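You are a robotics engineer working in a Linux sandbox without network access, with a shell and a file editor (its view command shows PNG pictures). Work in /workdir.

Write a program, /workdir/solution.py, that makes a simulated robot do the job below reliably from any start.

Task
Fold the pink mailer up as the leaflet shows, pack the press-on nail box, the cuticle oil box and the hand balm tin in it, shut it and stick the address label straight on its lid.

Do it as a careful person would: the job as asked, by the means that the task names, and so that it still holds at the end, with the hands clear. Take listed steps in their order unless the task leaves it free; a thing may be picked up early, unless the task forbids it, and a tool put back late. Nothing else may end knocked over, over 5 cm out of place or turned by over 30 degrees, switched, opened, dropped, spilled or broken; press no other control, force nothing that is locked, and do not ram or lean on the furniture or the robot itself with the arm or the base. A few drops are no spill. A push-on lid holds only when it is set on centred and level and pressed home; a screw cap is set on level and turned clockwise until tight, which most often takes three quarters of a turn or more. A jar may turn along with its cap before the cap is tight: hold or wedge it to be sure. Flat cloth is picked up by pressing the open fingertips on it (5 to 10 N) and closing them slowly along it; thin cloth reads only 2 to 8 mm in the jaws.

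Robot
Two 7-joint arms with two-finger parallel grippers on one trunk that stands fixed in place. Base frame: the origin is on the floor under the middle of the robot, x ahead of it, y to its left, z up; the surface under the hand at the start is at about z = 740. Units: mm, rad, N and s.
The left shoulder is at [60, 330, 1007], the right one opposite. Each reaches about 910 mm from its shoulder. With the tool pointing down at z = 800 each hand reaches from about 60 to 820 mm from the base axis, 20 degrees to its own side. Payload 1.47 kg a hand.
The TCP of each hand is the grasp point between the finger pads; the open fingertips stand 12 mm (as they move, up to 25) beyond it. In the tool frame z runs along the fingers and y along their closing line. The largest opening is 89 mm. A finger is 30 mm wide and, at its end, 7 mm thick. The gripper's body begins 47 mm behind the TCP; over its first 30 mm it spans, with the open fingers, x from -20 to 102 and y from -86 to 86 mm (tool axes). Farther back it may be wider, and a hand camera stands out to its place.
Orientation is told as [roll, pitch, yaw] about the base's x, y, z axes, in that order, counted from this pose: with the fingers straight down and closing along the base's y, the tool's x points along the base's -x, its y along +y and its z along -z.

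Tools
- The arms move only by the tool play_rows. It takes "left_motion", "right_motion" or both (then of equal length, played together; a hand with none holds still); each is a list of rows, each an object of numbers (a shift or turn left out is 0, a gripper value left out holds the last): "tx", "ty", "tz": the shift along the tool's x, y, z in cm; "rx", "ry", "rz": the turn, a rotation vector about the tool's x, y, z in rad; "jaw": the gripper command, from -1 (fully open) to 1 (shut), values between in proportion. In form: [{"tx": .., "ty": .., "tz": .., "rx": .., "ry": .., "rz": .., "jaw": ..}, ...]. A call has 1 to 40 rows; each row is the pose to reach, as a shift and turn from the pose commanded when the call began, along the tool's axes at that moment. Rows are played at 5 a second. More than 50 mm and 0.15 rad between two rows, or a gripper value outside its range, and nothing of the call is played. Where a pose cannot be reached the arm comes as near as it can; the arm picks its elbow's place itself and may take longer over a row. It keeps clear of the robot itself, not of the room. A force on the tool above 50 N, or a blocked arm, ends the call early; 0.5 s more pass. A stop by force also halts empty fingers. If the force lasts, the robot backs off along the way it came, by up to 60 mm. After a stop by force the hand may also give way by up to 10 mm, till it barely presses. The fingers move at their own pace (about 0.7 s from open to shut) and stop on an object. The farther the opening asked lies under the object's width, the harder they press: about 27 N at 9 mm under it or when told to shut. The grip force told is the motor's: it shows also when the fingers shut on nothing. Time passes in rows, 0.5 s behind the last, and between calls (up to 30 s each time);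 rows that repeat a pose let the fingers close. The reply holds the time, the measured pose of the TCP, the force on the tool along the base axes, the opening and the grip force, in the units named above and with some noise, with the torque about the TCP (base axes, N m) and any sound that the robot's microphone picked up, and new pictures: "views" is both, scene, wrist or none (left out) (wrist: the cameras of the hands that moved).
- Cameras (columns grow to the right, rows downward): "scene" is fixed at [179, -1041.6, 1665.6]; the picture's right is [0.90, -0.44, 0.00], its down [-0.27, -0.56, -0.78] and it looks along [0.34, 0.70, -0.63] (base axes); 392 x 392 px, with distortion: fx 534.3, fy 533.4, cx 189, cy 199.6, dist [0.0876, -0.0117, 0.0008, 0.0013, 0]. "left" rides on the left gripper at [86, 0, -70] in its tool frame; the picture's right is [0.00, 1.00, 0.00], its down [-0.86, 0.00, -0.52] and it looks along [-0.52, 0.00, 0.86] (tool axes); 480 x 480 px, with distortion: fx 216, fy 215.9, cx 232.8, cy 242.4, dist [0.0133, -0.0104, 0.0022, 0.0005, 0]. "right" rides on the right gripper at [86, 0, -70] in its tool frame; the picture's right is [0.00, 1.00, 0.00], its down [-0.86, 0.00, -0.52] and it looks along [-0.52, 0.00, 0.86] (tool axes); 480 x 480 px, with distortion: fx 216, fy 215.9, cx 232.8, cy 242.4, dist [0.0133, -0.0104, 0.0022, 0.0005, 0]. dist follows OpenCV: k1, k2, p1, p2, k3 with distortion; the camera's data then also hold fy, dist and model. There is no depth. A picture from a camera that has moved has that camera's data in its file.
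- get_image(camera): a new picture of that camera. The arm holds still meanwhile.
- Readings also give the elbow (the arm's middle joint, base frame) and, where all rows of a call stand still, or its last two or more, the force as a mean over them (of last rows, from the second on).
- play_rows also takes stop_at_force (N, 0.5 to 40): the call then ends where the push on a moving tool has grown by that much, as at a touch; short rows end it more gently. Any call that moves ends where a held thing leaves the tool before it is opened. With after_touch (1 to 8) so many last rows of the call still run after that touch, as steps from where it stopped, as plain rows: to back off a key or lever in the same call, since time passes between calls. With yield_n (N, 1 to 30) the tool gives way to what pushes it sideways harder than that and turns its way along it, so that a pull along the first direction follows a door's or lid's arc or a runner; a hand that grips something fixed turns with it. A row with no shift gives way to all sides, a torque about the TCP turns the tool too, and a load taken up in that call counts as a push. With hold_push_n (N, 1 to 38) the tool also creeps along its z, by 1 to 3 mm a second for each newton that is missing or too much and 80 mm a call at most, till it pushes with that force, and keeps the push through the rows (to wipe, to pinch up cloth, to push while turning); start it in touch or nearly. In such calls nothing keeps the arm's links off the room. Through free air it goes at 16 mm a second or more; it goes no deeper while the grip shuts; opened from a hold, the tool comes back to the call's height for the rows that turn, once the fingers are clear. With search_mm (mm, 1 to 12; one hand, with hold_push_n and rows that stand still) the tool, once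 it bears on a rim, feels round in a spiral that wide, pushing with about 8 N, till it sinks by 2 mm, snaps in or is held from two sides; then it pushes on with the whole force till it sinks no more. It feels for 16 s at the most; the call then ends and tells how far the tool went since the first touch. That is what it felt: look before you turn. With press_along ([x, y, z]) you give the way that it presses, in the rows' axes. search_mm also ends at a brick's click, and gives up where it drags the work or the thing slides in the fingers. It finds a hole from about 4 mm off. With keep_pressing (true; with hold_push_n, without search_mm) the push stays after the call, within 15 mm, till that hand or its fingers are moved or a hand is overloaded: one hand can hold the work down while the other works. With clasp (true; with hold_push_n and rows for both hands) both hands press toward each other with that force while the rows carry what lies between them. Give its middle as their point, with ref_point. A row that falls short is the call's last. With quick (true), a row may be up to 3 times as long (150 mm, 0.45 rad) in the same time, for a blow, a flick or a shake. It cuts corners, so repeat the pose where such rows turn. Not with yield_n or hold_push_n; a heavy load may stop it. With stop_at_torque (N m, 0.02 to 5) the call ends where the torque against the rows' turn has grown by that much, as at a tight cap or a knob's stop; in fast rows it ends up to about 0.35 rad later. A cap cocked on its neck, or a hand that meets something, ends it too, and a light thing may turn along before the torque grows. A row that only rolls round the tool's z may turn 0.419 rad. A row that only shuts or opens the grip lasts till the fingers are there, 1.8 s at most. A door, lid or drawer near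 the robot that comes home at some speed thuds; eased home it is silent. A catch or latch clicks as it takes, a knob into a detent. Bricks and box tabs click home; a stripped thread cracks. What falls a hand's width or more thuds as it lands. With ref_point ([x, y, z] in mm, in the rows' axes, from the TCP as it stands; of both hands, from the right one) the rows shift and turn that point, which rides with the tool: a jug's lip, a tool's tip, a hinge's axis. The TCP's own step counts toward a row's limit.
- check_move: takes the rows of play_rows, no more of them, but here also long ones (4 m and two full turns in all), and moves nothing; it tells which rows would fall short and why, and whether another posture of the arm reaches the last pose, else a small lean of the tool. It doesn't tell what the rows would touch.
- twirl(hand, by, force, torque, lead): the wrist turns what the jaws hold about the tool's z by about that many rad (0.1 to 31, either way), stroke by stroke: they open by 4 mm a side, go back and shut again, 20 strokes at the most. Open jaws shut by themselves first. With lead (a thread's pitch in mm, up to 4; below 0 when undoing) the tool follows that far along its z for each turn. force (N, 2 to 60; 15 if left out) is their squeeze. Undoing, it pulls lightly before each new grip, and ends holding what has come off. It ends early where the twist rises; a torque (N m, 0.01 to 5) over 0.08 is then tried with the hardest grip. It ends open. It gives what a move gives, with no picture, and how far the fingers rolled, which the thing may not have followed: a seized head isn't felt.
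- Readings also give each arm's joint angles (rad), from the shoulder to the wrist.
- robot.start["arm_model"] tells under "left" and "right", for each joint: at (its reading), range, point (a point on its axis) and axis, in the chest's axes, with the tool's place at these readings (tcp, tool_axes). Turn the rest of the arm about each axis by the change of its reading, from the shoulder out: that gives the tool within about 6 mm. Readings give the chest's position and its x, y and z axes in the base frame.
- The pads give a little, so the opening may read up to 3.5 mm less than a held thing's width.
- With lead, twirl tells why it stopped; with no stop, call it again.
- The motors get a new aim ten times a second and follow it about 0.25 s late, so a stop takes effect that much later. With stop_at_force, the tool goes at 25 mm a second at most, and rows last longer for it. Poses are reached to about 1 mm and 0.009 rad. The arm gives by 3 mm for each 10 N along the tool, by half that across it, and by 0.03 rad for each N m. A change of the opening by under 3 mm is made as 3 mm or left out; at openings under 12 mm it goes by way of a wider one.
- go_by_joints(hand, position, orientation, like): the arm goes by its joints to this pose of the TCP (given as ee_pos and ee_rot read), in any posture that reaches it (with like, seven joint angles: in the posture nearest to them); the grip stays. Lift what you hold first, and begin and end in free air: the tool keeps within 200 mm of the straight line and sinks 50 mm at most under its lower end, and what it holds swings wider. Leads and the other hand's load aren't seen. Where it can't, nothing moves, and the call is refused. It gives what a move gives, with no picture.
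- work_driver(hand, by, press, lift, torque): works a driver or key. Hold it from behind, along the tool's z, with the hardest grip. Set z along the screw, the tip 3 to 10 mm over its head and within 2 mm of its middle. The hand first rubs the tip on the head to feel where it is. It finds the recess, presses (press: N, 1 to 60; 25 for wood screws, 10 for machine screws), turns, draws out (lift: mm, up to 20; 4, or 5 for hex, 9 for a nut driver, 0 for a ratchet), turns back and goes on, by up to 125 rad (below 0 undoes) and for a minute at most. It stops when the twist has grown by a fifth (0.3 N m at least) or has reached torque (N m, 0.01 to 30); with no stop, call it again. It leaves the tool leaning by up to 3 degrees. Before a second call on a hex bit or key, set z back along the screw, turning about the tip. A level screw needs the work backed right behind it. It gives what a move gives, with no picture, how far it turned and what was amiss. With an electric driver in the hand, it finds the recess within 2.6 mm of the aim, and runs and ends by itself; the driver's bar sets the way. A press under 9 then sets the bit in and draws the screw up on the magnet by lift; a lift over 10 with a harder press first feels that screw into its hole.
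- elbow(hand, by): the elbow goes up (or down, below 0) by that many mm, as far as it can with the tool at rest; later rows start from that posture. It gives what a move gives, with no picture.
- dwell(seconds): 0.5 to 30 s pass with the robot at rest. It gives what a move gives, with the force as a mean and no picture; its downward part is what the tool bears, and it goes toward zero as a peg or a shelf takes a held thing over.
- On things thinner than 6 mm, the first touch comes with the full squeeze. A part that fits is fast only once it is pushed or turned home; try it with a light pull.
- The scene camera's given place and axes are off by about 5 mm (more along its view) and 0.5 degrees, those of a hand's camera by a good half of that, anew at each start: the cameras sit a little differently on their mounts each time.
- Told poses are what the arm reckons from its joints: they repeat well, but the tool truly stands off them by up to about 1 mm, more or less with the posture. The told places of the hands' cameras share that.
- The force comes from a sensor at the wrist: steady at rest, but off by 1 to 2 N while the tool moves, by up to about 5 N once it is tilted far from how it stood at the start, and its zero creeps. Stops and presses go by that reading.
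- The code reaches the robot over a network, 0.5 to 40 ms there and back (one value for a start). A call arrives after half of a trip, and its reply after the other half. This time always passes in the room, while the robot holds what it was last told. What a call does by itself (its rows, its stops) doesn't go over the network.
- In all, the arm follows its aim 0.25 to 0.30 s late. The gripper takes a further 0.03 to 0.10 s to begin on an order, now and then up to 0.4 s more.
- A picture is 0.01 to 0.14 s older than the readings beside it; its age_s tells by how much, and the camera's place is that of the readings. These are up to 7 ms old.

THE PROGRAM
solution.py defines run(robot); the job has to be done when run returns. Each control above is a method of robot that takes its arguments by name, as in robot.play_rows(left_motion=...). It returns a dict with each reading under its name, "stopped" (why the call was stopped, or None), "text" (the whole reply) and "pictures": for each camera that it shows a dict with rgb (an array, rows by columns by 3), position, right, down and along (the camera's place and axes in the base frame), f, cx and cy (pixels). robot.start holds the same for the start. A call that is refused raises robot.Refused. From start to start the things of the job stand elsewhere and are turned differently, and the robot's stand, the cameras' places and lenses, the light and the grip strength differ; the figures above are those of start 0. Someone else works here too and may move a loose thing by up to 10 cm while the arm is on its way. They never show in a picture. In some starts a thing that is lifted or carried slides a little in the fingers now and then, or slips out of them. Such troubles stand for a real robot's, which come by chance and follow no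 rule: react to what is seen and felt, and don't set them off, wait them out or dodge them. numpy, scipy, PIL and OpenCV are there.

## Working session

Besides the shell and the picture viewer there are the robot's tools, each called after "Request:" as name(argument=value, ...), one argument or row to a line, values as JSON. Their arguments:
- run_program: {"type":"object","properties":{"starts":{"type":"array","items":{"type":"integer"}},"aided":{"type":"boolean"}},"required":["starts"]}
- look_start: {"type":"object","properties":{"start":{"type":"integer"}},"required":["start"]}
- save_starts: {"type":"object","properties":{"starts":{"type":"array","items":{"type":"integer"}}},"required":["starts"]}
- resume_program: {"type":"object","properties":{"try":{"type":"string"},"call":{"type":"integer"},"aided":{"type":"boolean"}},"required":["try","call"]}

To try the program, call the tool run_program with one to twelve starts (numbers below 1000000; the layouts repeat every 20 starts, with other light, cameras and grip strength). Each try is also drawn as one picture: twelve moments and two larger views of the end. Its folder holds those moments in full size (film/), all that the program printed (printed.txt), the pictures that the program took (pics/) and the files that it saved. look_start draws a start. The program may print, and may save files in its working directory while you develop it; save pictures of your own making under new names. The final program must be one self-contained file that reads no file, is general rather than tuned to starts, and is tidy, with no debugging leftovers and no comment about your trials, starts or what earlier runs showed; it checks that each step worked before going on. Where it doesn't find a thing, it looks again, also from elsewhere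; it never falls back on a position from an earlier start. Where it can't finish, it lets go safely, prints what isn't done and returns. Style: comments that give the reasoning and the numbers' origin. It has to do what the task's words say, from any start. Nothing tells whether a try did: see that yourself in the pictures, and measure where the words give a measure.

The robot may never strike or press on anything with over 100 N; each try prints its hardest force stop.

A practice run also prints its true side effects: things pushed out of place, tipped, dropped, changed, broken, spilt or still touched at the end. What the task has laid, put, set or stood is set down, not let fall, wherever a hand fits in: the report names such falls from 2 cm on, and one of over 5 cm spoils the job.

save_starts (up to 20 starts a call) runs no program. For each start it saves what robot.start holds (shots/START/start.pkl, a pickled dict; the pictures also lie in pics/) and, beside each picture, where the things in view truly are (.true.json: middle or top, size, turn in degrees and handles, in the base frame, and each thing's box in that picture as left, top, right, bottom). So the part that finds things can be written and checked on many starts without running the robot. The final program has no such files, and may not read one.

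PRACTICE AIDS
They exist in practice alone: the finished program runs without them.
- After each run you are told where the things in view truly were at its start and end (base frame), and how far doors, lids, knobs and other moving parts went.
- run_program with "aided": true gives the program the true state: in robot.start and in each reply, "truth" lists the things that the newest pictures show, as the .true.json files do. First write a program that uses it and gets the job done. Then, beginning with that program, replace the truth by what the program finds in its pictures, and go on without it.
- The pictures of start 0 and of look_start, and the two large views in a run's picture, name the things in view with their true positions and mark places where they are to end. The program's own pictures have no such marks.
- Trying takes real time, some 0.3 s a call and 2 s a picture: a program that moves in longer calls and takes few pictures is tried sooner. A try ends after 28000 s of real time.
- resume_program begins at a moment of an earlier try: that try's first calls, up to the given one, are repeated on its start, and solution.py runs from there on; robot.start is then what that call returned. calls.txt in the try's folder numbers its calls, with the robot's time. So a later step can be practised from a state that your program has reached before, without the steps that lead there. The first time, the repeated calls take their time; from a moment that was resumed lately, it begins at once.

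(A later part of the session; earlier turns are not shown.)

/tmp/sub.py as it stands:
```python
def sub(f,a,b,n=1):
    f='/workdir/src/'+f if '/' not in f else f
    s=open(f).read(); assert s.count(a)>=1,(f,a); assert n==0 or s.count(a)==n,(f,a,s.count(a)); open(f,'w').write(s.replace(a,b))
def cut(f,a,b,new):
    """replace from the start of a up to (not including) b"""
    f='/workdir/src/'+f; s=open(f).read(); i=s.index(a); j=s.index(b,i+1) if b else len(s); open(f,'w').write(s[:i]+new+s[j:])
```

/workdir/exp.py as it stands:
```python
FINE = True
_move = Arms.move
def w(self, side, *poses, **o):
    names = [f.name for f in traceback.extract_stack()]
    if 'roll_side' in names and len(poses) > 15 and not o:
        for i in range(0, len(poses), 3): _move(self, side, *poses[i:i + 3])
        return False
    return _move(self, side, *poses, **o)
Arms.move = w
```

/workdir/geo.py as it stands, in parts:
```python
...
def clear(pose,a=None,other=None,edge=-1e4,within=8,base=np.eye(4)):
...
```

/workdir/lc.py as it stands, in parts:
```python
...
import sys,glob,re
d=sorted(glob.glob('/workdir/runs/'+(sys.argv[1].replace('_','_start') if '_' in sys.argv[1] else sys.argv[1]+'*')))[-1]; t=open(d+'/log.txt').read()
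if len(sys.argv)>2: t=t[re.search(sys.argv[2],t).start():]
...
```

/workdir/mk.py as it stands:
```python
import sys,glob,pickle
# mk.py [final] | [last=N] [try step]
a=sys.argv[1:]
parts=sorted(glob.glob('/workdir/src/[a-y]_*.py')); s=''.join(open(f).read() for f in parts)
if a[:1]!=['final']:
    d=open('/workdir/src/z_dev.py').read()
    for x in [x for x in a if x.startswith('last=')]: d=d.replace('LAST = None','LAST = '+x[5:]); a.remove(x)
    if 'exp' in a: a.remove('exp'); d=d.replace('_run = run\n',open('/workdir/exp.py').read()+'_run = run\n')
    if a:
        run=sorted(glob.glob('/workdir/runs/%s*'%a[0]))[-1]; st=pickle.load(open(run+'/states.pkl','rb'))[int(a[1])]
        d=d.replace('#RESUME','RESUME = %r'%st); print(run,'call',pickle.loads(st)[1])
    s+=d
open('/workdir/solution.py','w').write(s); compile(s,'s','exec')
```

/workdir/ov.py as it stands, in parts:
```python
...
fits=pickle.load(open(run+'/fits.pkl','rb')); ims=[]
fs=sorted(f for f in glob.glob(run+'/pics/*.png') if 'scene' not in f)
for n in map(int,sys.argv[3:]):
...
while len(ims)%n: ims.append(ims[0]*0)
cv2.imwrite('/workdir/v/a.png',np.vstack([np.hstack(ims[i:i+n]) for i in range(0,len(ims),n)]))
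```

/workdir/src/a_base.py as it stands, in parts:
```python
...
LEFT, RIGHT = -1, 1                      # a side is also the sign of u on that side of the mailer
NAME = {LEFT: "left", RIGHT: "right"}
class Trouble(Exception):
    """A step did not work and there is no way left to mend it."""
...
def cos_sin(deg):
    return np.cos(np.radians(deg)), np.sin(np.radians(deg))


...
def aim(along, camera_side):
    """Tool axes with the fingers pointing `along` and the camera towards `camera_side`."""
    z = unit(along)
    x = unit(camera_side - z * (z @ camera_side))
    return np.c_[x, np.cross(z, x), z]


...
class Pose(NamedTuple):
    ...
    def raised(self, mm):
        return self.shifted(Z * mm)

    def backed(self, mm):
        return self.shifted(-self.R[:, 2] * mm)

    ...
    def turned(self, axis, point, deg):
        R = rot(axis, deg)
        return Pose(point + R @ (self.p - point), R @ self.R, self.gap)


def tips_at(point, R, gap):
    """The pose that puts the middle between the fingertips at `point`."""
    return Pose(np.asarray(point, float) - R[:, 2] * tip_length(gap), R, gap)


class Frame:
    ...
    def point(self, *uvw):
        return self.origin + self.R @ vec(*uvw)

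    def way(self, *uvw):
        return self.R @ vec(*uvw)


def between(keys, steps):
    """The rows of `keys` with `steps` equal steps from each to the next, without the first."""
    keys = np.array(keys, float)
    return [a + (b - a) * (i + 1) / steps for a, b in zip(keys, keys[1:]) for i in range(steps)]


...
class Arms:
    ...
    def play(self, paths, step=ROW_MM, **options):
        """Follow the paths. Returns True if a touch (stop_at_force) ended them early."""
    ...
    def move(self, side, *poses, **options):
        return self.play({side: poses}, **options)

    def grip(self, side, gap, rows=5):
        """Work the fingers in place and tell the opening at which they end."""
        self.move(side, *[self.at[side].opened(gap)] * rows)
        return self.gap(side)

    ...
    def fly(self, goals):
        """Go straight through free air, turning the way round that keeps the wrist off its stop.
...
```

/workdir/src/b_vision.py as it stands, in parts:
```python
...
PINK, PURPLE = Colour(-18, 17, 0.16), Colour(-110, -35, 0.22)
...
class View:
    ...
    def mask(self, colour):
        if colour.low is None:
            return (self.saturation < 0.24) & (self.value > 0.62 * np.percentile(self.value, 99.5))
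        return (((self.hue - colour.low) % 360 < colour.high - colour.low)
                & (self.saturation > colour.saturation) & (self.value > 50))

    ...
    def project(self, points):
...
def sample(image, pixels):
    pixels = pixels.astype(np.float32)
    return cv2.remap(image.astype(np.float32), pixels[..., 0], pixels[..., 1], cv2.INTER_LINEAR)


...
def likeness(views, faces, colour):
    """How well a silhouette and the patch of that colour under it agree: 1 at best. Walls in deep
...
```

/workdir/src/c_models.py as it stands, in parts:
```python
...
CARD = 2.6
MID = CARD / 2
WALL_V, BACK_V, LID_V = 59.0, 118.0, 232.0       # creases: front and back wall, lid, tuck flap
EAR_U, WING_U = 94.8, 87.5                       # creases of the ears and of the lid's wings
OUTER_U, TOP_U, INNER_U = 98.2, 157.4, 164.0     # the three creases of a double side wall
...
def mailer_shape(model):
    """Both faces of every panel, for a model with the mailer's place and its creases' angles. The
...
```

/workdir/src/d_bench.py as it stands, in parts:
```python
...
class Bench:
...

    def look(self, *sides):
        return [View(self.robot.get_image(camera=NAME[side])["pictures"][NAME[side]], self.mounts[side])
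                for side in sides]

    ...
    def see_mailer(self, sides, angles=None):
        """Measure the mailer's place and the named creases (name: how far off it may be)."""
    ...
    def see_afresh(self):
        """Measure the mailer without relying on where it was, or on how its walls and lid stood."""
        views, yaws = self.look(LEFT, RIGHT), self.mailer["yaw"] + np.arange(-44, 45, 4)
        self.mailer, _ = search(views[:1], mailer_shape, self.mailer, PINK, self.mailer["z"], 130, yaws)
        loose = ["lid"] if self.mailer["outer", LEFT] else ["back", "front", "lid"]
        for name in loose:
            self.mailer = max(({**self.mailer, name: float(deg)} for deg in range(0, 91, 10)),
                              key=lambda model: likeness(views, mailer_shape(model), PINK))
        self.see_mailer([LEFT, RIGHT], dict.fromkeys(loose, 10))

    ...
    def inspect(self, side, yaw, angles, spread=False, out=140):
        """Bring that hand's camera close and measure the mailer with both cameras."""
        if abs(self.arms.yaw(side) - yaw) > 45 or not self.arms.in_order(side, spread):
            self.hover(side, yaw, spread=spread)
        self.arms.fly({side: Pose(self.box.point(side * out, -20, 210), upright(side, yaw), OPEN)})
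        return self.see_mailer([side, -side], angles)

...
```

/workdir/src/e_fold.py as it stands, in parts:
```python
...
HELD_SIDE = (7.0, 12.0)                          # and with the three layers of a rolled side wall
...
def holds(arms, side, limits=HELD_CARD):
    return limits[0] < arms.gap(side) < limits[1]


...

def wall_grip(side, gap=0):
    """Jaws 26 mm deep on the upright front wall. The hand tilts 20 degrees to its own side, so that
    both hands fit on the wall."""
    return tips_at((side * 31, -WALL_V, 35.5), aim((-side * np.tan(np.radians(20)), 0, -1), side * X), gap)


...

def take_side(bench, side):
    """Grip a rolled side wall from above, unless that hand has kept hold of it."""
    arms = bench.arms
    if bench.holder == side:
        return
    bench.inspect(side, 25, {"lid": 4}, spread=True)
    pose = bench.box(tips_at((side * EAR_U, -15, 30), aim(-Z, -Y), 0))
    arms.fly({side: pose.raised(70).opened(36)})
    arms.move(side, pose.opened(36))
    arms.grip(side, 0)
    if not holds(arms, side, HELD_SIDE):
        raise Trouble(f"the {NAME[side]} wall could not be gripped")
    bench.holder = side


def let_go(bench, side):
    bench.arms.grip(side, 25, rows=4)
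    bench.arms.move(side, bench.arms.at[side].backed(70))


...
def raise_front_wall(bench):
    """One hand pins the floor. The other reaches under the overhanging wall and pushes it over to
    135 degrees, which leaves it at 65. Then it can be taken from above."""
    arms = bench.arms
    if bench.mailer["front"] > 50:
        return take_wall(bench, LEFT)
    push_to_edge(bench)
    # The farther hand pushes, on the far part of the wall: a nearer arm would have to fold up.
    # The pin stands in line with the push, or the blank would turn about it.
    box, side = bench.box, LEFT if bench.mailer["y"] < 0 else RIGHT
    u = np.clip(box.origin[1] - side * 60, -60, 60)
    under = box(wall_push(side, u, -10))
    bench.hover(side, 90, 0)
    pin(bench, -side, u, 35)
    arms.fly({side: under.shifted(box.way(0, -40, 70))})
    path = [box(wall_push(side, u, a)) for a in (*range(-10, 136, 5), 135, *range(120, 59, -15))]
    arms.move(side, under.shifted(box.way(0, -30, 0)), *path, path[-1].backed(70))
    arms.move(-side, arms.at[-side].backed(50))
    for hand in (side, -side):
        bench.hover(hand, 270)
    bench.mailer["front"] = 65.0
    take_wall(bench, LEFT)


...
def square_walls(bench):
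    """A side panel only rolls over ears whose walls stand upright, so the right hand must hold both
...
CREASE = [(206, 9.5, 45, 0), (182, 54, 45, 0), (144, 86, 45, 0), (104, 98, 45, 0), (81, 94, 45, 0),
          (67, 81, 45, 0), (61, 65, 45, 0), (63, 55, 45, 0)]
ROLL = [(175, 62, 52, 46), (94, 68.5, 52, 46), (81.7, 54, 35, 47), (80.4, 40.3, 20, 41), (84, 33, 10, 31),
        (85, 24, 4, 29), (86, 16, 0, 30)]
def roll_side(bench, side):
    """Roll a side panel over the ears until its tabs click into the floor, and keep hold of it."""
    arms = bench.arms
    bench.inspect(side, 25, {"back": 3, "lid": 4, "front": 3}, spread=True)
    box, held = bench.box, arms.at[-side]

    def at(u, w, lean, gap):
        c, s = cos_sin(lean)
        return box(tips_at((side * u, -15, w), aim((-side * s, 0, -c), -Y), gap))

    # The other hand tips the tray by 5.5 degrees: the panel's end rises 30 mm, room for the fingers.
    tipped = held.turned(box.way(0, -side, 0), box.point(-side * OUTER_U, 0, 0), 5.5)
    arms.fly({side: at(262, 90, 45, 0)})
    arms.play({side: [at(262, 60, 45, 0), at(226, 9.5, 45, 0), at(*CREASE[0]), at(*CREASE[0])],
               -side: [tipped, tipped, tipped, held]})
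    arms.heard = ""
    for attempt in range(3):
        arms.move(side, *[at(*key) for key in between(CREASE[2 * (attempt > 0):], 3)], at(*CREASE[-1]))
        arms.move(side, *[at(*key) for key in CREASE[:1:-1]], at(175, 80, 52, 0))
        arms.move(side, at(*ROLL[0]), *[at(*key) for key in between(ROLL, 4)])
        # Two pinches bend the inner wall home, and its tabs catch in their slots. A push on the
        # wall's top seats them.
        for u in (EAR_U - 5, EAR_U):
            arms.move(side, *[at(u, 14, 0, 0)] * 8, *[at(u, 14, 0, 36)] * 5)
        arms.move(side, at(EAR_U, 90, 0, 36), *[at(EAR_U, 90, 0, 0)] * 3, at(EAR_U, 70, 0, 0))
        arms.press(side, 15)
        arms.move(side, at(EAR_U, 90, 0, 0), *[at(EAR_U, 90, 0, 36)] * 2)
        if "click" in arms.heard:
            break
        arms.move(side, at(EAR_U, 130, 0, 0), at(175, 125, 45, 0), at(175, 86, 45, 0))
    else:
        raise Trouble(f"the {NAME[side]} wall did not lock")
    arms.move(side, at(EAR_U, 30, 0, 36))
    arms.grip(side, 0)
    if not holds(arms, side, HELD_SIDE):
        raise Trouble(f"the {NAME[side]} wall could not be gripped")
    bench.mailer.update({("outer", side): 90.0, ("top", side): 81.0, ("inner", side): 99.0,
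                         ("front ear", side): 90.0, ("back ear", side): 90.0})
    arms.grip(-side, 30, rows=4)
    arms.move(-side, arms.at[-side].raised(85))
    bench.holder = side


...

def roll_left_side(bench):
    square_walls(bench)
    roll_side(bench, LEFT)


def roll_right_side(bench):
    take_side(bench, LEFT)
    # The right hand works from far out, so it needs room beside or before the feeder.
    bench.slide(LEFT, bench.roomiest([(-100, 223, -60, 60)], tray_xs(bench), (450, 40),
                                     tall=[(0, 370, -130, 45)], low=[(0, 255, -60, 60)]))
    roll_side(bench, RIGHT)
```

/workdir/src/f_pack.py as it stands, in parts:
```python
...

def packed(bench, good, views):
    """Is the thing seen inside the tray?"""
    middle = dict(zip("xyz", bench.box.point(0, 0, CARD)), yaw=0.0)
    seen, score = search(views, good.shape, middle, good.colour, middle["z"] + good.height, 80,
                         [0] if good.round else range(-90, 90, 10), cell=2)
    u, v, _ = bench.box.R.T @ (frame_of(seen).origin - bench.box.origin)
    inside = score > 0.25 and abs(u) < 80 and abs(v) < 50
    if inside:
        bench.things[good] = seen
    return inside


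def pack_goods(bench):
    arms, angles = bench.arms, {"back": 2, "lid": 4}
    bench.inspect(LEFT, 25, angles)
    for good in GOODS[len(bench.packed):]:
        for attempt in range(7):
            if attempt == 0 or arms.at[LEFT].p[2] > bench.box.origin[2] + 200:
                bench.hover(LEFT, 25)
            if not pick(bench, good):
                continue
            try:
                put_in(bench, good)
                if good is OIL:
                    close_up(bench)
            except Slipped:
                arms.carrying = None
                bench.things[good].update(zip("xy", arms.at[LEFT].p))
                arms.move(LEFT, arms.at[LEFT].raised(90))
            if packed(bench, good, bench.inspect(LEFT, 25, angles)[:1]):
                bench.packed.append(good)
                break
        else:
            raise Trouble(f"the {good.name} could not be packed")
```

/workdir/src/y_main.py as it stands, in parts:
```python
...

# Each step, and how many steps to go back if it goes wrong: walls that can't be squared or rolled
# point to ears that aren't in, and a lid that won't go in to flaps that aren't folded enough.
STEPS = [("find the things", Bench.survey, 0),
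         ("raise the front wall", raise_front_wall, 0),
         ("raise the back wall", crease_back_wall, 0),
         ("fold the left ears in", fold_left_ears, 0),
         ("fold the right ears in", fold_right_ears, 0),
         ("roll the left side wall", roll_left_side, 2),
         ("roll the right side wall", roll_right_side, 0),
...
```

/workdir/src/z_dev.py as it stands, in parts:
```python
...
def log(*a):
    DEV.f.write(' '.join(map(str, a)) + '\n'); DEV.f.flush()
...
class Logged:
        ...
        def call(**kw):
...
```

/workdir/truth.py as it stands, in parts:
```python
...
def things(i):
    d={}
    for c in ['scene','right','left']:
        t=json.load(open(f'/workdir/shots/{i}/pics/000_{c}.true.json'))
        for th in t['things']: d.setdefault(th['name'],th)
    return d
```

```bash
cd /workdir
python3 lc.py 068_21 "==== STEP 8" 110 | sed -E 's/ q\[[^]]*\]//g; s/ hand=.*//; s/ t=[0-9.]+ +/ /' | awk '/TROUBLE/{exit} {print}' | grep -v "inspect/" | tail -42 | cut -c1-190; cat src/b_vision.py
```

```text
FIT cuticle oil box agree 240 like 0.92  x=666.3 y=158.5 yaw=-66.9 ERR [-1.7  0.5  0.1] 
#178 pick:1149/fly l2   |l[667 156 797] F[0 0 0] w39.6/0
#179 pick:1150 l1 stop_at_force=5  |l[666 155 769] F[1 0 0] w39.6/0
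#180 pick:1152/grip l5   |l[666 155 769] F[1 0 0] w25.6/13
#181 put_in:1171 l2   |l[667 155 799] F[0 0 0] w25.6/13
#182 put_in:1172/fly l11   |l[485 105 800] F[1 0 0] w25.6/13
FIT pink mailer agree 660 like 0.98  x=499.3 y=-155.6 yaw=-90.2 ERR [-0.7 -0.6 -0.2]
#184 put_in:1175 l10   |l[500 -181 805] F[0 0 0] w25.6/14
#185 put_in:1178 l1 stop_at_force=3 !! stopped in row 1 (left hand): touch |l[500 -181 772] F[1 -1 0] w25.6/13
#186 put_in:1180/grip l4   |l[499 -180 770] F[0 0 0] w32.1/0
#187 put_in:1181 l2   |l[494 -180 856] F[0 -1 1] w32.1/0
#188 close_up:1190 l7   |l[495 -207 772] F[0 0 1] w0.0/22
#189 close_up:1191 l9   |l[494 -177 772] F[0 0 1] w0.0/22 T (500 -154 741 -90 0)
#190 close_up:1192 l2   |l[494 -177 862] F[0 -1 0] w0.0/22
FIT pink mailer agree 630 like 0.96 [0.96, 0.96] x=499.0 y=-152.9 yaw=-89.9 back=88.9 lid=3.7 ERR [-1.   1.1  0.1]
SEARCH cuticle oil box score 0.26 moved [-44.  58.] ERR [-48.   54.1 -88. ] ([503.0, -149.0, 753.0], 0)
#194 pack_goods:1213/hover/fly l4   |l[469 137 994] F[0 0 0] w88.8/0
#195 locate:1136/fly l8   |l[764 104 879] F[0 -1 0] w79.9/0
SEARCH hand balm tin score 0.75 moved [-3. -3.] ERR [ -0.3  -0.5 -85. ] ([765.0, 102.0, 749.0], 0)
FIT hand balm tin agree 100 like 0.94  x=765.8 y=103.5 yaw=6.8 ERR [  0.8   1.5 -78.2] 
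#197 pick:1149/fly l2   |l[762 102 792] F[0 -1 0] w64.0/0
#198 pick:1150 l1 stop_at_force=5  |l[762 102 767] F[0 -1 0] w64.0/0
#199 pick:1152/grip l5   |l[763 102 767] F[0 0 2] w48.9/18
#200 put_in:1171 l2   |l[762 107 795] F[0 -1 0] w48.9/18
#201 put_in:1172/fly l7   |l[487 105 798] F[0 -1 -1] w48.9/18
FIT pink mailer agree 684 like 0.96  x=499.5 y=-155.1 yaw=-90.4 ERR [-0.5 -1.1 -0.4]
#203 put_in:1175 l9   |l[498 -204 806] F[0 -1 1] w48.9/19 T (501 -155 741 -90 0)
#204 put_in:1178 l1 stop_at_force=3 !! stopped in row 1 (left hand): touch |l[498 -201 770] F[0 0 0] w48.9/18
#205 put_in:1180/grip l4   |l[498 -201 770] F[0 0 0] w56.0/0 T (502 -155 741 -90 0)
#206 put_in:1181 l2   |l[492 -201 854] F[1 0 0] w56.0/0
FIT pink mailer agree 651 like 0.96 [0.96, 0.97] x=504.3 y=-151.8 yaw=-87.8 back=88.9 lid=3.7 ERR [-0.7  2.2  0.2]
SEARCH hand balm tin score 0.22 moved [  0. -38.] ERR [ 1.3  8.2 68. ] ([503.0, -198.0, 752.0], 0)
#210 pack_goods:1213/hover/fly l4   |l[464 137 996] F[1 0 0] w88.8/0
#211 locate:1136/fly l8   |l[760 105 877] F[0 -1 0] w79.9/0
SEARCH hand balm tin score 0.00 moved [-39. -39.] ERR [223.8 262.5  68. ] ([503.0, -198.0, 752.0], 0)
FIT hand balm tin agree 0 like 0.0  x=726.8 y=64.5 yaw=0.0 ERR [223.8 262.5  68. ] 
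#213 locate:1136/fly l4   |l[759 105 1027] F[0 -1 0] w79.9/0
SEARCH hand balm tin score 0.33 moved [  48. -162.] ERR [310.8 139.5  68. ] ([503.0, -198.0, 752.0], 0)
FIT hand balm tin agree 0 like 0.0  x=813.8 y=-58.5 yaw=0.0 ERR [310.8 139.5  68. ] 
#215 locate:1136/fly l2   |l[758 104 1096] F[0 -1 0] w79.9/0
SEARCH hand balm tin score 0.23 moved [  81. -192.] ERR [343.8 109.5  68. ] ([503.0, -198.0, 752.0], 0)
FIT hand balm tin agree 0 like 0.0  x=846.8 y=-88.5 yaw=0.0 ERR [343.8 109.5  68. ] 


# ---------------------------------------------------------------- seeing
# Everything is found the same way. A model is a dict of numbers that a `shape` turns into flat
# faces, with their corners counter-clockwise as seen from outside. It is laid over the hand cameras'
# pictures: first coarsely by its colour, then to a fraction of a pixel by its outline on the table.

class Colour(NamedTuple):
    """A range of hue in degrees with the least saturation; no hue at all stands for white."""
    low: Optional[float] = None
    high: Optional[float] = None
    saturation: float = 0.0


WOOD, WHITE = Colour(18, 37, 0.3), Colour()
PINK, PURPLE = Colour(-18, 17, 0.16), Colour(-110, -35, 0.22)
YELLOW, TEAL = Colour(36, 60, 0.52), Colour(135, 200, 0.2)


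class View:
    """One picture of a hand camera. `mount` is that camera's shift (mm) and turn (degrees) from
    its told place, in its own axes; all views of one camera share the array."""

    def __init__(self, picture, mount):
        self.camera, self.mount = picture, mount
        self.position = np.asarray(picture["position"], float)
        self.axes = np.array([picture["right"], picture["down"], picture["along"]], float)
        self.rgb = cv2.GaussianBlur(np.asarray(picture["rgb"], np.float32), (0, 0), 0.7)
        self.rgb[int(picture["cy"] + 0.69 * picture["f"]):] = 1     # the gripper's own white body
        r, g, b = self.rgb.transpose(2, 0, 1)
        self.chroma = r - (g + b) / 2 + 0.866j * (g - b)
        self.hue = np.degrees(np.angle(self.chroma))
        self.value = self.rgb.max(2)
        self.saturation = 1 - self.rgb.min(2) / np.maximum(self.value, 1)

    def mask(self, colour):
        if colour.low is None:
            return (self.saturation < 0.24) & (self.value > 0.62 * np.percentile(self.value, 99.5))
        return (((self.hue - colour.low) % 360 < colour.high - colour.low)
                & (self.saturation > colour.saturation) & (self.value > 50))

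    def votes(self, colour):
        """1 on the colour, -1 on the table, 0 on whatever may hide either."""
        return np.where(self.mask(colour), 1.0, -1.0 * self.mask(WOOD))

    def contrast(self, colour, region):
        """A picture that is low on the thing and high beside it. For a coloured thing it is the
        part of each pixel's colour across the thing's own hue: zero on the thing, on its grey cut
        edges and under glare, whatever the light."""
        if colour.low is None:
            return -self.rgb[..., 2]
        own = np.angle(self.chroma[region].sum())
        return (self.chroma * np.exp(-1j * own)).imag * np.sign(np.sin(np.radians(28) - own))

    def project(self, points):
        q = (points - self.position) @ self.axes.T
        q = q @ cv2.Rodrigues(np.radians(self.mount[3:]))[0].T + self.mount[:3]
        x, y = (q[:, :2] / np.maximum(q[:, 2:], 15)).T
        k1, k2, p1, p2, k3 = self.camera["dist"]
        r2 = np.minimum(x * x + y * y, 2.5)              # the lens formula holds only in the picture
        radial = 1 + r2 * (k1 + r2 * (k2 + r2 * k3))
        xc, yc = np.clip(x, -1.3, 1.3), np.clip(y, -1.3, 1.3)
        xd = x * radial + 2 * p1 * xc * yc + p2 * (r2 + 2 * xc * xc)
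        yd = y * radial + 2 * p2 * xc * yc + p1 * (r2 + 2 * yc * yc)
        f = self.camera["f"]
        return np.c_[f * xd + self.camera["cx"], self.camera.get("fy", f) * yd + self.camera["cy"]]

    def on_plane(self, image, centre, height, half, cell):
        """`image` as it lies on a level plane: rows along x, columns along y, 0 where unseen."""
        steps = np.arange(-half, half + 1) * cell
        x, y = np.meshgrid(centre[0] + steps, centre[1] + steps, indexing="ij")
        points = np.c_[x.ravel(), y.ravel(), np.full(x.size, height)]
        return sample(image, self.project(points).reshape(*x.shape, 2))

    def sees(self, face):
        return np.cross(face, np.roll(face, -1, 0)).sum(0) @ (self.position - face[0]) > 0

    def silhouette(self, faces):
        mask = np.zeros(self.value.shape, np.uint8)
        for face in filter(self.sees, faces):
            cv2.fillPoly(mask, [np.round(self.project(face) * 16).astype(np.int32)], 1, shift=4)
        return mask


def sample(image, pixels):
    pixels = pixels.astype(np.float32)
    return cv2.remap(image.astype(np.float32), pixels[..., 0], pixels[..., 1], cv2.INTER_LINEAR)


def search(views, shape, model, colour, height, span, yaws, cell=3.0):
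    """Slide and turn the model over the plane at `height`. Returns the best model and its score:
    1 if the colour fills its silhouette and there is none around it."""
    centre, best = (model["x"], model["y"]), (-1.0, model)
    corners = np.vstack(shape(model))
    own = int((np.hypot(*(corners[:, :2] - centre).T).max() + 25) / cell)
    half = own + int(span / cell)
    votes = np.array([view.on_plane(view.votes(colour), centre, height, half, cell) for view in views])
    seen = votes.sum(0) / np.maximum(np.abs(votes).sum(0), len(views) ** 0.5)
    eye = views[0].position
    for yaw in yaws:
        inside = np.zeros((2 * own + 1, 2 * own + 1), np.uint8)
        for face in shape({**model, "yaw": yaw}):
            flat = eye + (face - eye) * ((height - eye[2]) / np.minimum(face[:, 2:] - eye[2], -20))
            cv2.fillPoly(inside, [np.round((flat[:, :2] - centre) / cell + own)[:, ::-1].astype(np.int32)], 1)
        ring = cv2.dilate(inside, np.ones((9, 9), np.uint8)) - inside
        weights = (inside / inside.sum() - ring / ring.sum()).astype(np.float32) / 2
        _, score, _, (j, i) = cv2.minMaxLoc(cv2.matchTemplate(seen, weights, cv2.TM_CCORR))
        if score > best[0]:
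            best = score, {**model, "yaw": yaw, "x": centre[0] + (i + own - half) * cell,
                           "y": centre[1] + (j + own - half) * cell}
    return best[1], best[0]


def edge_points(faces, spacing):
    """Points along all edges, as a matrix that makes them from the corners, and one for the edges."""
    rows, first = [], 0
    for face in faces:
        for i, length in enumerate(np.linalg.norm(np.roll(face, -1, 0) - face, axis=1)):
            n = int(length / spacing + 0.7)
            rows += [(first + i, first + (i + 1) % len(face), (k + 0.5) / n) for k in range(n)]
        first += len(face)
    a, b, t = np.array(rows).T
    start, end = np.eye(first)[a.astype(int)], np.eye(first)[b.astype(int)]
    return start + (end - start) * t[:, None], end - start


def find_outline(view, faces, mix, edges, colour, reach):
    """Look up to `reach` pixels to both sides of the model's outline for the true one. Returns which
    edge points have a match, the outward normals and the matches in the picture."""
    corners = np.vstack(faces)
    points = mix @ corners
    pixels = view.project(points)
    along = view.project(points + 0.01 * edges @ corners) - pixels
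    normals = along[:, ::-1] * (1, -1) / np.maximum(np.linalg.norm(along, axis=1), 1e-9)[:, None]
    silhouette, own = view.silhouette(faces), view.mask(colour)
    cover = sample(silhouette, pixels[:, None] + vec(-1.8, 1.8)[:, None] * normals[:, None])
    normals *= np.where(cover[:, :1] > cover[:, 1:], 1, -1)
    in_sight = mix @ np.repeat([view.sees(face) for face in faces], [len(face) for face in faces]) > 0.5
    in_sight &= (pixels.min(1) > reach + 5) & (pixels.max(1) < len(own) - reach - 5)
    chosen = np.flatnonzero(in_sight & (np.abs(cover[:, 0] - cover[:, 1]) > 0.8))
    if not len(chosen) or not (own & (silhouette > 0)).any():
        return chosen[:0], normals[:0], pixels[:0]
    steps = np.arange(-reach - 6, reach + 6.1, 0.5)
    lines = pixels[chosen, None] + steps[:, None] * normals[chosen, None]
    level = sample(view.contrast(colour, own & (silhouette > 0)), lines)
    inner = sample(own, lines) > 0.5
    outer = sample(~own if colour.low is None else view.mask(WOOD) & ~own, lines) > 0.5

    def beside(a, by):
        return a[:, 12 + by:len(steps) - 12 + by]

    # An edge has the thing within 6 pixels on one side and the table on the other. The fingers and
    # the other hand are neither, so what they hide drops out.
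    rise = (beside(level, 2) - beside(level, -2)) * (beside(outer, 5) & beside(outer, 8)
                                                     & (beside(inner, -5) | beside(inner, -11)))
    peak = rise.argmax(1)
    near = np.take_along_axis(np.gradient(level, axis=1), peak[:, None] + np.arange(8, 17), 1)
    near = np.maximum(near - 0.25 * near.max(1, keepdims=True), 0) + 1e-9
    offset = steps[peak + 12] + near @ np.arange(-4, 5) / near.sum(1) / 2
    found = rise.max(1) > 3
    chosen = chosen[found]
    return chosen, normals[chosen], pixels[chosen] + offset[found, None] * normals[chosen]


def fit(views, shape, model, free, colour, mounts=(), spacing=6.0, reaches=(10, 6, 3, 2, 2)):
    """Fit the numbers named in `free` (name: how far off it may be), and the given camera mounts,
    to the outline. Returns the model and the length of outline, in mm a view, that agrees with it."""
    names = list(free)
    spread = np.r_[list(free.values()), [2, 2, 4, 0.3, 0.3, 0.3] * len(mounts)]
    prior = np.r_[[model[name] for name in names], np.zeros(6 * len(mounts))]
    x = np.concatenate([prior[:len(names)], *mounts])

    def applied(x):
        for mount, values in zip(mounts, x[len(names):].reshape(-1, 6)):
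            mount[:] = values
        return {**model, **dict(zip(names, x))}

    def misses(x):
        corners = np.vstack(shape(applied(x)))
        return np.concatenate([((view.project(mix[chosen] @ corners) - pixels) * normals).sum(1)
                               for view, (chosen, normals, pixels) in zip(views, matches)])

    mix, edges = edge_points(shape(model), spacing)
    for reach in reaches:
        faces = shape(applied(x))
        matches = [find_outline(view, faces, mix, edges, colour, reach) for view in views]
        miss = misses(x)
        slopes = np.array([(misses(x + 0.01 * row) - miss) / 0.01 for row in np.eye(len(x))]).T
        step = np.zeros(len(x))
        for scale in np.linspace(reach, 0.2 * reach + 0.2, 6):
            # Neighbouring points share their errors, so each counts as if 2 pixels uncertain.
            weights = 0.25 / (1 + ((miss + slopes @ step) / scale) ** 2)
            step = -np.linalg.solve(slopes.T * weights @ slopes + np.diag(spread ** -2.0),
                                    slopes.T @ (weights * miss) + (x - prior) / spread ** 2)
        x = x + step
    agreeing = (np.abs(misses(x)) < 1.0).sum()
    return applied(x), agreeing * spacing / len(views)


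def likeness(views, faces, colour):
    """How well a silhouette and the patch of that colour under it agree: 1 at best. Walls in deep
    shade take on the table's colour, so only wood in the light counts against it."""
    both = either = 0
    for view in views:
        silhouette, own, wood = view.silhouette(faces) > 0, view.mask(colour), view.mask(WOOD)
        _, patches = cv2.connectedComponents(own.astype(np.uint8))
        own = np.isin(patches, patches[silhouette & own])
        lit = wood & (view.value > 0.75 * np.median(np.append(view.value[wood], 0)))
        both, either = both + (own & silhouette).sum(), either + (own | silhouette & lit).sum()
    return both / max(either, 1)
```

```bash
cd /workdir && cat > pic.py <<'EOF'
# pic.py run_start call [call...] [size]: montage of pictures taken by those calls -> v/a.png
import sys,glob,re,cv2,numpy as np
d=sorted(glob.glob('/workdir/runs/'+(sys.argv[1].replace('_','_start') if '_' in sys.argv[1] else sys.argv[1]+'*')))[-1]
calls=[int(m) for m in re.findall(r'#(\d+) picture',open(d+'/log.txt').read())]
fs=sorted(glob.glob(d+'/pics/*.png'))[-len(calls):]
S=640
want=[a for a in sys.argv[2:] if not a.startswith('s')]
for a in sys.argv[2:]:
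    if a.startswith('s'): S=int(a[1:])
sel=[fs[min(range(len(calls)),key=lambda i:abs(calls[i]-int(a)))] for a in want]
ims=[cv2.resize(cv2.imread(f),(S,S),interpolation=cv2.INTER_AREA if S<480 else cv2.INTER_CUBIC) for f in sel]
n=min(len(ims),max(1,1280//S))
while len(ims)%n: ims.append(ims[0]*0)
cv2.imwrite('/workdir/v/a.png',np.vstack([np.hstack(ims[i:i+n]) for i in range(0,len(ims),n)])); print(sel)
EOF
python3 pic.py 068_21 192 208; for s in 21 22 23 28 33; do python3 lc.py 068_$s "==== STEP 8" 150 | awk '/TROUBLE|STEP 9/{exit} {print}' | grep -A1 "FIT pink.*back=" | grep SEARCH | cut -c1-120; done
```

```text
['/workdir/runs/068_start21/pics/227_left.png', '/workdir/runs/068_start21/pics/244_left.png']
SEARCH press-on nail box score 0.26 moved [ 2. 32.] ERR [-0.5 -0.7  0. ] ([502.0, -121.0, 751.0], 0)
SEARCH cuticle oil box score 0.26 moved [-44.  58.] ERR [-48.   54.1 -88. ] ([503.0, -149.0, 753.0], 0)
SEARCH hand balm tin score 0.22 moved [  0. -38.] ERR [ 1.3  8.2 68. ] ([503.0, -198.0, 752.0], 0)
SEARCH press-on nail box score 0.33 moved [ 4. 34.] ERR [2.6 1.3 0. ] ([411.0, -40.0, 751.0], 0)
SEARCH cuticle oil box score 0.36 moved [2. 6.] ERR [0.  1.9 1. ] ([412.0, -68.0, 753.0], 0)
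SEARCH hand balm tin score 0.34 moved [ -6. -42.] ERR [-0.   2.4 77. ] ([411.0, -121.0, 752.0], 0)
SEARCH press-on nail box score 0.35 moved [ 6. 30.] ERR [ 2.  -1.5  0. ] ([457.0, -7.0, 751.0], 0)
SEARCH cuticle oil box score 0.33 moved [2. 6.] ERR [-2.1  0.8  1. ] ([457.0, -34.0, 753.0], 0)
SEARCH hand balm tin score 0.39 moved [  0. -48.] ERR [ 1.8 -0.7 59. ] ([452.0, -87.0, 752.0], 0)
SEARCH press-on nail box score 0.26 moved [-18.  70.] ERR [-20.4  34.5   0. ] ([454.0, -78.0, 751.0], 0)
SEARCH cuticle oil box score 0.26 moved [-44.  58.] ERR [-48.1  52.8 -90. ] ([456.0, -108.0, 753.0], 0)
SEARCH hand balm tin score 0.26 moved [ -4. -38.] ERR [-1.6  8.  65. ] ([453.0, -161.0, 752.0], 0)
SEARCH press-on nail box score 0.32 moved [ 4. 32.] ERR [ 1.3 -0.2  0. ] ([448.0, 54.0, 751.0], 0)
SEARCH cuticle oil box score 0.33 moved [4. 4.] ERR [-2.5  4.2  1. ] ([452.0, 23.0, 753.0], 0)
SEARCH hand balm tin score 0.38 moved [  0. -46.] ERR [ 1.   1.3 58. ] ([446.0, -26.0, 752.0], 0)
```

View /workdir/v/a.png

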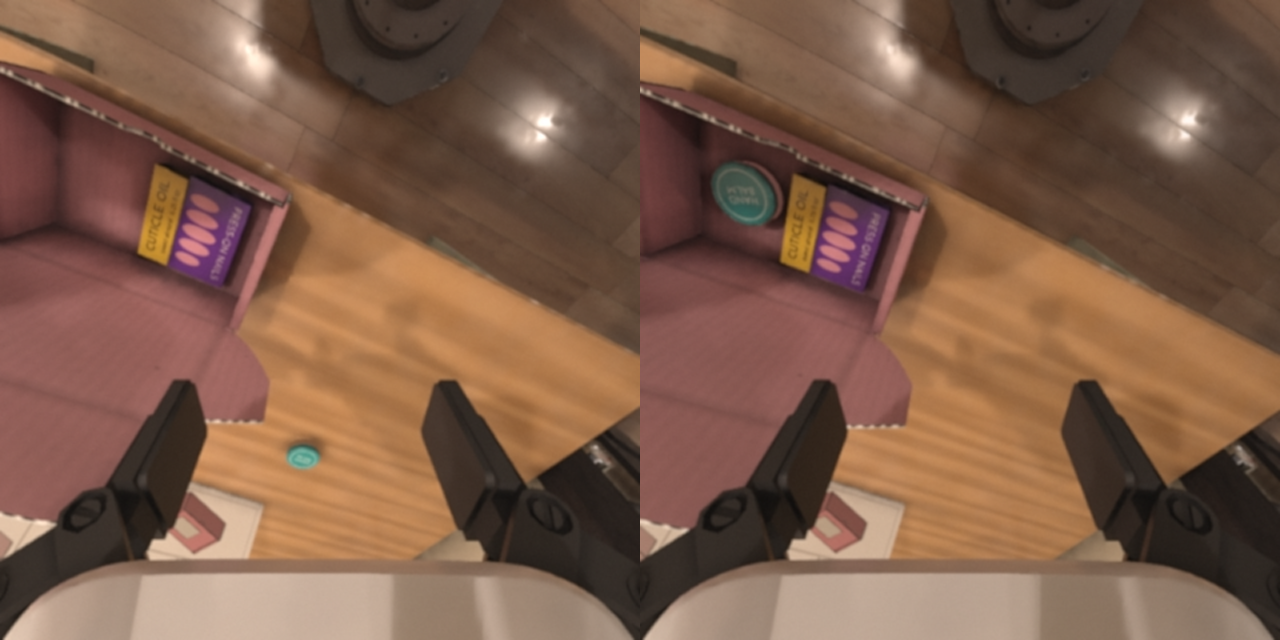

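```bash
cd /workdir && cat > /tmp/e1.py <<'EOF'
exec(open('/tmp/sub.py').read())
f='f_pack.py'
cut(f,'def packed(bench','def pack_goods','''def packed(bench, good, view):
    """Is the thing's colour seen in the tray, over a third of its size or more? Print takes the rest."""
    u, v = np.mgrid[-88:89, -56:57].reshape(2, -1)
    points = np.c_[u, v, np.full(len(u), CARD + good.height)] @ bench.box.R.T + bench.box.origin
    inside = view.mask(good.colour)[tuple(np.clip(view.project(points), 0, 479).astype(int).T[::-1])]
    if inside.sum() < good.length * good.width / 3:
        return False
    bench.things[good].update(zip("xy", points[inside].mean(0)))
    return True


''')
sub(f,'bench.inspect(LEFT, 25, angles)[:1])','bench.inspect(LEFT, 25, angles)[0])')
sub(f,'''    inside = view.mask(good.colour)[tuple(np.clip(view.project(points), 0, 479).astype(int).T[::-1])]
''','''    inside = sample(view.mask(good.colour), view.project(points)[None])[0] > 0.5
''')
f='e_fold.py'
cut(f,'def wall_grip(','def take_side','''def wall_grip(side, wall, gap):
    """Jaws 24 mm deep astride the front wall, which stands at `wall` degrees. The hand tilts 20 degrees
    to its own side, so that both hands fit on the wall."""
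    c, s = cos_sin(wall)
    w = max(MID + WALL_V * s - 24, 10)
    return tips_at((side * 31, -WALL_V - c * (WALL_V + w / s) / 2, w), aim((-side * 0.364, 0, -1), side * X), gap)


def take_wall(bench, side):
    """Grip the front wall from above and free the other hand. The closing jaws draw the wall upright,
    and rise with its edge, which would stick on the pad."""
    arms = bench.arms
    if bench.holder == side:
        return
    bench.inspect(side, 270, {"front": 25})
    box, wall = bench.box, min(bench.mailer["front"], 90)
    if wall < 25:
        raise Trouble("the front wall does not stand up")
    arms.fly({side: box(wall_grip(side, wall, 70)).backed(60)})
    arms.move(side, *[box(wall_grip(side, wall, gap)) for gap in (70, 55, 40)],
              *[box(wall_grip(side, a, 24 / np.tan(np.radians(a)))) for a in np.linspace(max(wall, 35), 90, 5)],
              *[box(wall_grip(side, 90, 0))] * 2)
    if not holds(arms, side, (1.5, 8)):
        raise Trouble("the front wall could not be gripped")
    if bench.holder:
        let_go(bench, bench.holder)
    bench.holder, bench.mailer["front"] = side, 88.0


''')
sub(f,'''    if bench.mailer["front"] > 50:
        return take_wall''','''    if bench.mailer["front"] > 30:
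        return take_wall''')
cut(f,'    # The other hand tips the tray','        # Two pinches','''    arms.fly({side: at(262, 90, 45, 0)})
    arms.heard = ""
    for attempt in range(3):
        if bench.mailer["outer", side] < 20:
            # The other hand tips the tray by 5.5 degrees: the panel's end rises 30 mm, room for the fingers.
            tipped = held.turned(box.way(0, -side, 0), box.point(-side * OUTER_U, 0, 0), 5.5)
            arms.play({side: [at(262, 60, 45, 0), at(226, 9.5, 45, 0), at(*CREASE[0]), at(*CREASE[0])],
                       -side: [tipped, tipped, tipped, held]})
            arms.move(side, *[at(*key) for key in between(CREASE[:3], 3)])
        bench.mailer.update({("outer", side): 50.0, ("top", side): 50.0, ("inner", side): 12.0})
        arms.move(side, *[at(*key) for key in (CREASE[2], *between(CREASE[2:], 3), *CREASE[:1:-1])], at(175, 80, 52, 0))
        arms.move(side, *[at(*key) for key in (ROLL[0], *between(ROLL, 4))])
        bench.mailer["inner", side] = 65.0
''')
sub(f,'''{("outer", side): 90.0, ("top", side): 81.0, ("inner", side): 99.0,''','''{("outer", side): 90.0, ("top", side): 87.0, ("inner", side): 93.0,''')
sub(f,'''    arms.move(side, at(EAR_U, 30, 0, 36))
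    arms.grip(side, 0)
    if not holds(arms, side, HELD_SIDE):
        raise Trouble(f"the {NAME[side]} wall could not be gripped")
''','')
sub(f,'''    arms.grip(-side, 30, rows=4)
    arms.move(-side, arms.at[-side].raised(85))
    bench.holder = side
''','''    arms.move(side, at(EAR_U, 30, 0, 36))
    arms.grip(side, 0)
    if not holds(arms, side, HELD_SIDE):
        raise Trouble(f"the {NAME[side]} wall could not be gripped")
    arms.grip(-side, 30, rows=4)
    arms.move(-side, arms.at[-side].raised(85))
    bench.holder = side
''')
sub(f,'''def roll_left_side(bench):
    square_walls(bench)
    roll_side(bench, LEFT)


def roll_right_side(bench):
    take_side(bench, LEFT)
''','''def roll_left_side(bench):
    if bench.mailer["outer", LEFT] < 90:
        square_walls(bench)
        roll_side(bench, LEFT)


def roll_right_side(bench):
    if bench.mailer["outer", RIGHT] == 90:
        return
    take_side(bench, LEFT)
''')
sub('d_bench.py','''loose = ["lid"] if self.mailer["outer", LEFT] else''','''loose = ["lid"] if self.mailer["outer", LEFT] == 90 else''')
sub('y_main.py','roll_left_side, 2)','roll_left_side, 0)')
sub('y_main.py','''# Each step, and how many steps to go back if it goes wrong: walls that can't be squared or rolled
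# point to ears that aren't in, and a lid that won't go in to flaps that aren't folded enough.
''','''# Each step, and how many steps to go back if it goes wrong: a lid that won't go in points to flaps
# that aren't folded enough.
''')
EOF
python3 /tmp/e1.py; sed -n '/^def roll_side/,/^def fold_right/p' src/e_fold.py
cat > exp.py <<'EOF'
_roll = roll_left_side; _once = [1]
def w(bench):
    if _once:
        _once.clear(); raise Trouble('test')
    _roll(bench)
STEPS[5] = ("roll the left side wall", w, 0)
EOF
python3 mk.py last=6 exp 068_start30 5
```

```text
def roll_side(bench, side):
    """Roll a side panel over the ears until its tabs click into the floor, and keep hold of it."""
    arms = bench.arms
    bench.inspect(side, 25, {"back": 3, "lid": 4, "front": 3}, spread=True)
    box, held = bench.box, arms.at[-side]

    def at(u, w, lean, gap):
        c, s = cos_sin(lean)
        return box(tips_at((side * u, -15, w), aim((-side * s, 0, -c), -Y), gap))

    arms.fly({side: at(262, 90, 45, 0)})
    arms.heard = ""
    for attempt in range(3):
        if bench.mailer["outer", side] < 20:
            # The other hand tips the tray by 5.5 degrees: the panel's end rises 30 mm, room for the fingers.
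            tipped = held.turned(box.way(0, -side, 0), box.point(-side * OUTER_U, 0, 0), 5.5)
            arms.play({side: [at(262, 60, 45, 0), at(226, 9.5, 45, 0), at(*CREASE[0]), at(*CREASE[0])],
                       -side: [tipped, tipped, tipped, held]})
            arms.move(side, *[at(*key) for key in between(CREASE[:3], 3)])
        bench.mailer.update({("outer", side): 50.0, ("top", side): 50.0, ("inner", side): 12.0})
        arms.move(side, *[at(*key) for key in (CREASE[2], *between(CREASE[2:], 3), *CREASE[:1:-1])], at(175, 80, 52, 0))
        arms.move(side, *[at(*key) for key in (ROLL[0], *between(ROLL, 4))])
        bench.mailer["inner", side] = 65.0
        # Two pinches bend the inner wall home, and its tabs catch in their slots. A push on the
        # wall's top seats them.
        for u in (EAR_U - 5, EAR_U):
            arms.move(side, *[at(u, 14, 0, 0)] * 8, *[at(u, 14, 0, 36)] * 5)
        arms.move(side, at(EAR_U, 90, 0, 36), *[at(EAR_U, 90, 0, 0)] * 3, at(EAR_U, 70, 0, 0))
        arms.press(side, 15)
        arms.move(side, at(EAR_U, 90, 0, 0), *[at(EAR_U, 90, 0, 36)] * 2)
        if "click" in arms.heard:
            break
        arms.move(side, at(EAR_U, 130, 0, 0), at(175, 125, 45, 0), at(175, 86, 45, 0))
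    else:
        raise Trouble(f"the {NAME[side]} wall did not lock")
    bench.mailer.update({("outer", side): 90.0, ("top", side): 87.0, ("inner", side): 93.0,
                         ("front ear", side): 90.0, ("back ear", side): 90.0})
    arms.move(side, at(EAR_U, 30, 0, 36))
    arms.grip(side, 0)
    if not holds(arms, side, HELD_SIDE):
        raise Trouble(f"the {NAME[side]} wall could not be gripped")
    arms.grip(-side, 30, rows=4)
    arms.move(-side, arms.at[-side].raised(85))
    bench.holder = side


def fold_right_ears(bench):
/workdir/runs/068_start30 call 98
```

```bash
cd /workdir && cat > /tmp/e1.py <<'EOF'
exec(open('/tmp/sub.py').read())
f='e_fold.py'
cut(f,'    arms.heard = ""\n','        # Two pinches','''    if not bench.mailer["top", side]:
        # The other hand tips the tray by 5.5 degrees: the panel's end rises 30 mm, room for the fingers.
        tipped = held.turned(box.way(0, -side, 0), box.point(-side * OUTER_U, 0, 0), 5.5)
        arms.play({side: [at(262, 60, 45, 0), at(226, 9.5, 45, 0), at(*CREASE[0]), at(*CREASE[0])],
                   -side: [tipped, tipped, tipped, held]})
        arms.move(side, *[at(*key) for key in (*between(CREASE, 3), CREASE[-1], *CREASE[:1:-1])], at(175, 80, 52, 0))
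    bench.mailer.update({("outer", side): 50.0, ("top", side): 50.0, ("inner", side): 40.0})
    arms.heard = ""
    for attempt in range(3):
        arms.move(side, *[at(*key) for key in (ROLL[0], *between(ROLL, 4))])
''')
sub(f,'''        arms.move(side, at(EAR_U, 130, 0, 0), at(175, 125, 45, 0), at(175, 86, 45, 0))
''','''        arms.move(side, at(EAR_U, 130, 0, 46), at(190, 120, 52, 46))
''')
sub(f,'''    if bench.mailer["outer", LEFT] < 90:
        square''','''    if not bench.locked(LEFT):
        square''')
sub(f,'''    if bench.mailer["outer", RIGHT] == 90:''','''    if bench.locked(RIGHT):''')
f='d_bench.py'
cut(f,'        loose = ["lid"] if','        self.see_mailer([LEFT, RIGHT], dict','''        loose = ["lid"] if self.locked(LEFT) else ["back", "front", "lid"]
        loose += [("outer", side) for side in NAME if self.mailer["back ear", side] and not self.locked(side)]
        for name in loose:
            self.mailer = max(({**self.mailer, name: float(deg)} for deg in range(0, 91, 10)),
                              key=lambda model: likeness(views, mailer_shape(model), PINK))
''')
sub(f,'''    def look(self, *sides):''','''    def locked(self, side):
        return self.mailer["inner", side] > 90

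    def look(self, *sides):''')
EOF
python3 /tmp/e1.py; python3 mk.py last=6 exp 068_start30 5
```

```text
/workdir/runs/068_start30 call 98
```

Request:
resume_program(
  try="068_start30",
  call=98,
  aided=true,
)

```text
start 30: the program ran to its end; ended at 269 s after 50 calls; force stops 0; side effects: nail mailer left side is still touched; nail mailer left inner is still touched; picture: runs/070_start30/film.png
truly, at the start (base frame, mm): pink mailer middle [592.0, -117.0, 741.0], turned -112.0 degrees; press-on nail box middle [588.0, 176.0, 748.0], turned -103.0 degrees; pink mailer inside top [596.0, -119.0, 743.0], turned -112.0 degrees; cuticle oil box middle [664.0, 184.0, 750.0], turned -82.0 degrees; hand balm tin middle [737.0, 144.0, 749.0], turned -86.0 degrees; address label middle [656.0, -427.0, 815.0], turned -103.0 degrees; pink mailer right front ear middle [466.0, -197.0, 741.0], turned to -0.0 degrees (shut 90.0, open 0.0); pink mailer right wall top middle [532.0, -266.0, 741.0], turned to 0.0 degrees (shut 90.0, open 0.0); pink mailer right inner wall middle [520.0, -296.0, 741.0], turned to 0.0 degrees (shut 90.0, open 0.0); pink mailer right outer wall middle [544.0, -236.0, 741.0], turned to -0.0 degrees (shut 90.0, open 0.0); pink mailer front wall middle [510.0, -84.0, 741.0], turned to 0.0 degrees (shut 90.0, open 0.0); pink mailer right back ear middle [627.0, -262.0, 741.0], turned to 0.0 degrees (shut 90.0, open 0.0); pink mailer left front ear middle [557.0, 28.0, 741.0], turned to -0.0 degrees (shut 90.0, open 0.0); pink mailer back wall middle [674.0, -150.0, 741.0], turned to -0.0 degrees (shut 90.0, open 0.0); pink mailer left inner wall middle [664.0, 62.0, 741.0], turned to 0.0 degrees (shut 90.0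, open 0.0); pink mailer left wall top middle [652.0, 32.0, 741.0], turned to 0.0 degrees (shut 90.0, open 0.0)
truly, at the end (base frame, mm): pink mailer middle [496.0, -121.0, 742.0], turned -90.0 degrees; press-on nail box middle [588.0, 176.0, 748.0], turned -103.0 degrees; pink mailer inside top [500.0, -121.0, 743.0], turned -90.0 degrees; cuticle oil box middle [664.0, 184.0, 750.0], turned -82.0 degrees; hand balm tin middle [737.0, 144.0, 749.0], turned -86.0 degrees; address label middle [656.0, -427.0, 815.0], turned -103.0 degrees; pink mailer left wall top middle [495.0, -26.0, 801.0], turned to 85.6 degrees (shut 90.0, open 0.0); pink mailer left inner wall middle [495.0, -29.0, 772.0], turned to 94.9 degrees (shut 90.0, open 0.0); pink mailer left outer wall middle [495.0, -22.0, 771.0], turned to 89.6 degrees (shut 90.0, open 0.0); pink mailer left front ear middle [462.0, -26.0, 770.0], turned to 89.5 degrees (shut 90.0, open 0.0); pink mailer left back ear middle [529.0, -26.0, 771.0], turned to 89.5 degrees (shut 90.0, open 0.0); pink mailer right lid wing middle [556.0, -229.0, 859.0], turned to 0.5 degrees (shut 90.0, open 0.0); pink mailer right front ear middle [462.0, -219.0, 770.0], turned to 83.0 degrees (shut 90.0, open 0.0); pink mailer right back ear middle [530.0, -219.0, 771.0], turned to 82.8 degrees (shut 90.0, open 0.0); pink mailer left lid wing middle [556.0, -12.0, 859.0], turned to 0.1 degrees (shut 90.0, open 0.0); pink mailer front wall middle [436.0, -121.0, 771.0], turned to 88.8 degrees (shut 90.0, open 0.0)
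truly, parts that move: pink mailer right front ear turns from 90 (shut) to 0 (open) degrees: -0 at the start, -0 to 91 on the way, 83 at the end; pink mailer right wall top turns from 90 (shut) to 0 (open) degrees: 0 at the start, 0 to 0 on the way, 0 at the end; pink mailer right inner wall turns from 90 (shut) to 0 (open) degrees: 0 at the start, 0 to 0 on the way, 0 at the end; pink mailer right outer wall turns from 90 (shut) to 0 (open) degrees: -0 at the start, -0 to 2.5 on the way, 0 at the end; pink mailer front wall turns from 90 (shut) to 0 (open) degrees: 0 at the start, 0 to 90 on the way, 88.8 at the end; pink mailer right back ear turns from 90 (shut) to 0 (open) degrees: 0 at the start, 0 to 90.8 on the way, 82.8 at the end; pink mailer left front ear turns from 90 (shut) to 0 (open) degrees: -0 at the start, -0 to 90.1 on the way, 89.5 at the end; pink mailer back wall turns from 90 (shut) to 0 (open) degrees: -0 at the start, -0 to 92.3 on the way, 86.4 at the end
TROUBLE in 5 call 98
Could not roll the left side wall: test.
ENOUGH
```

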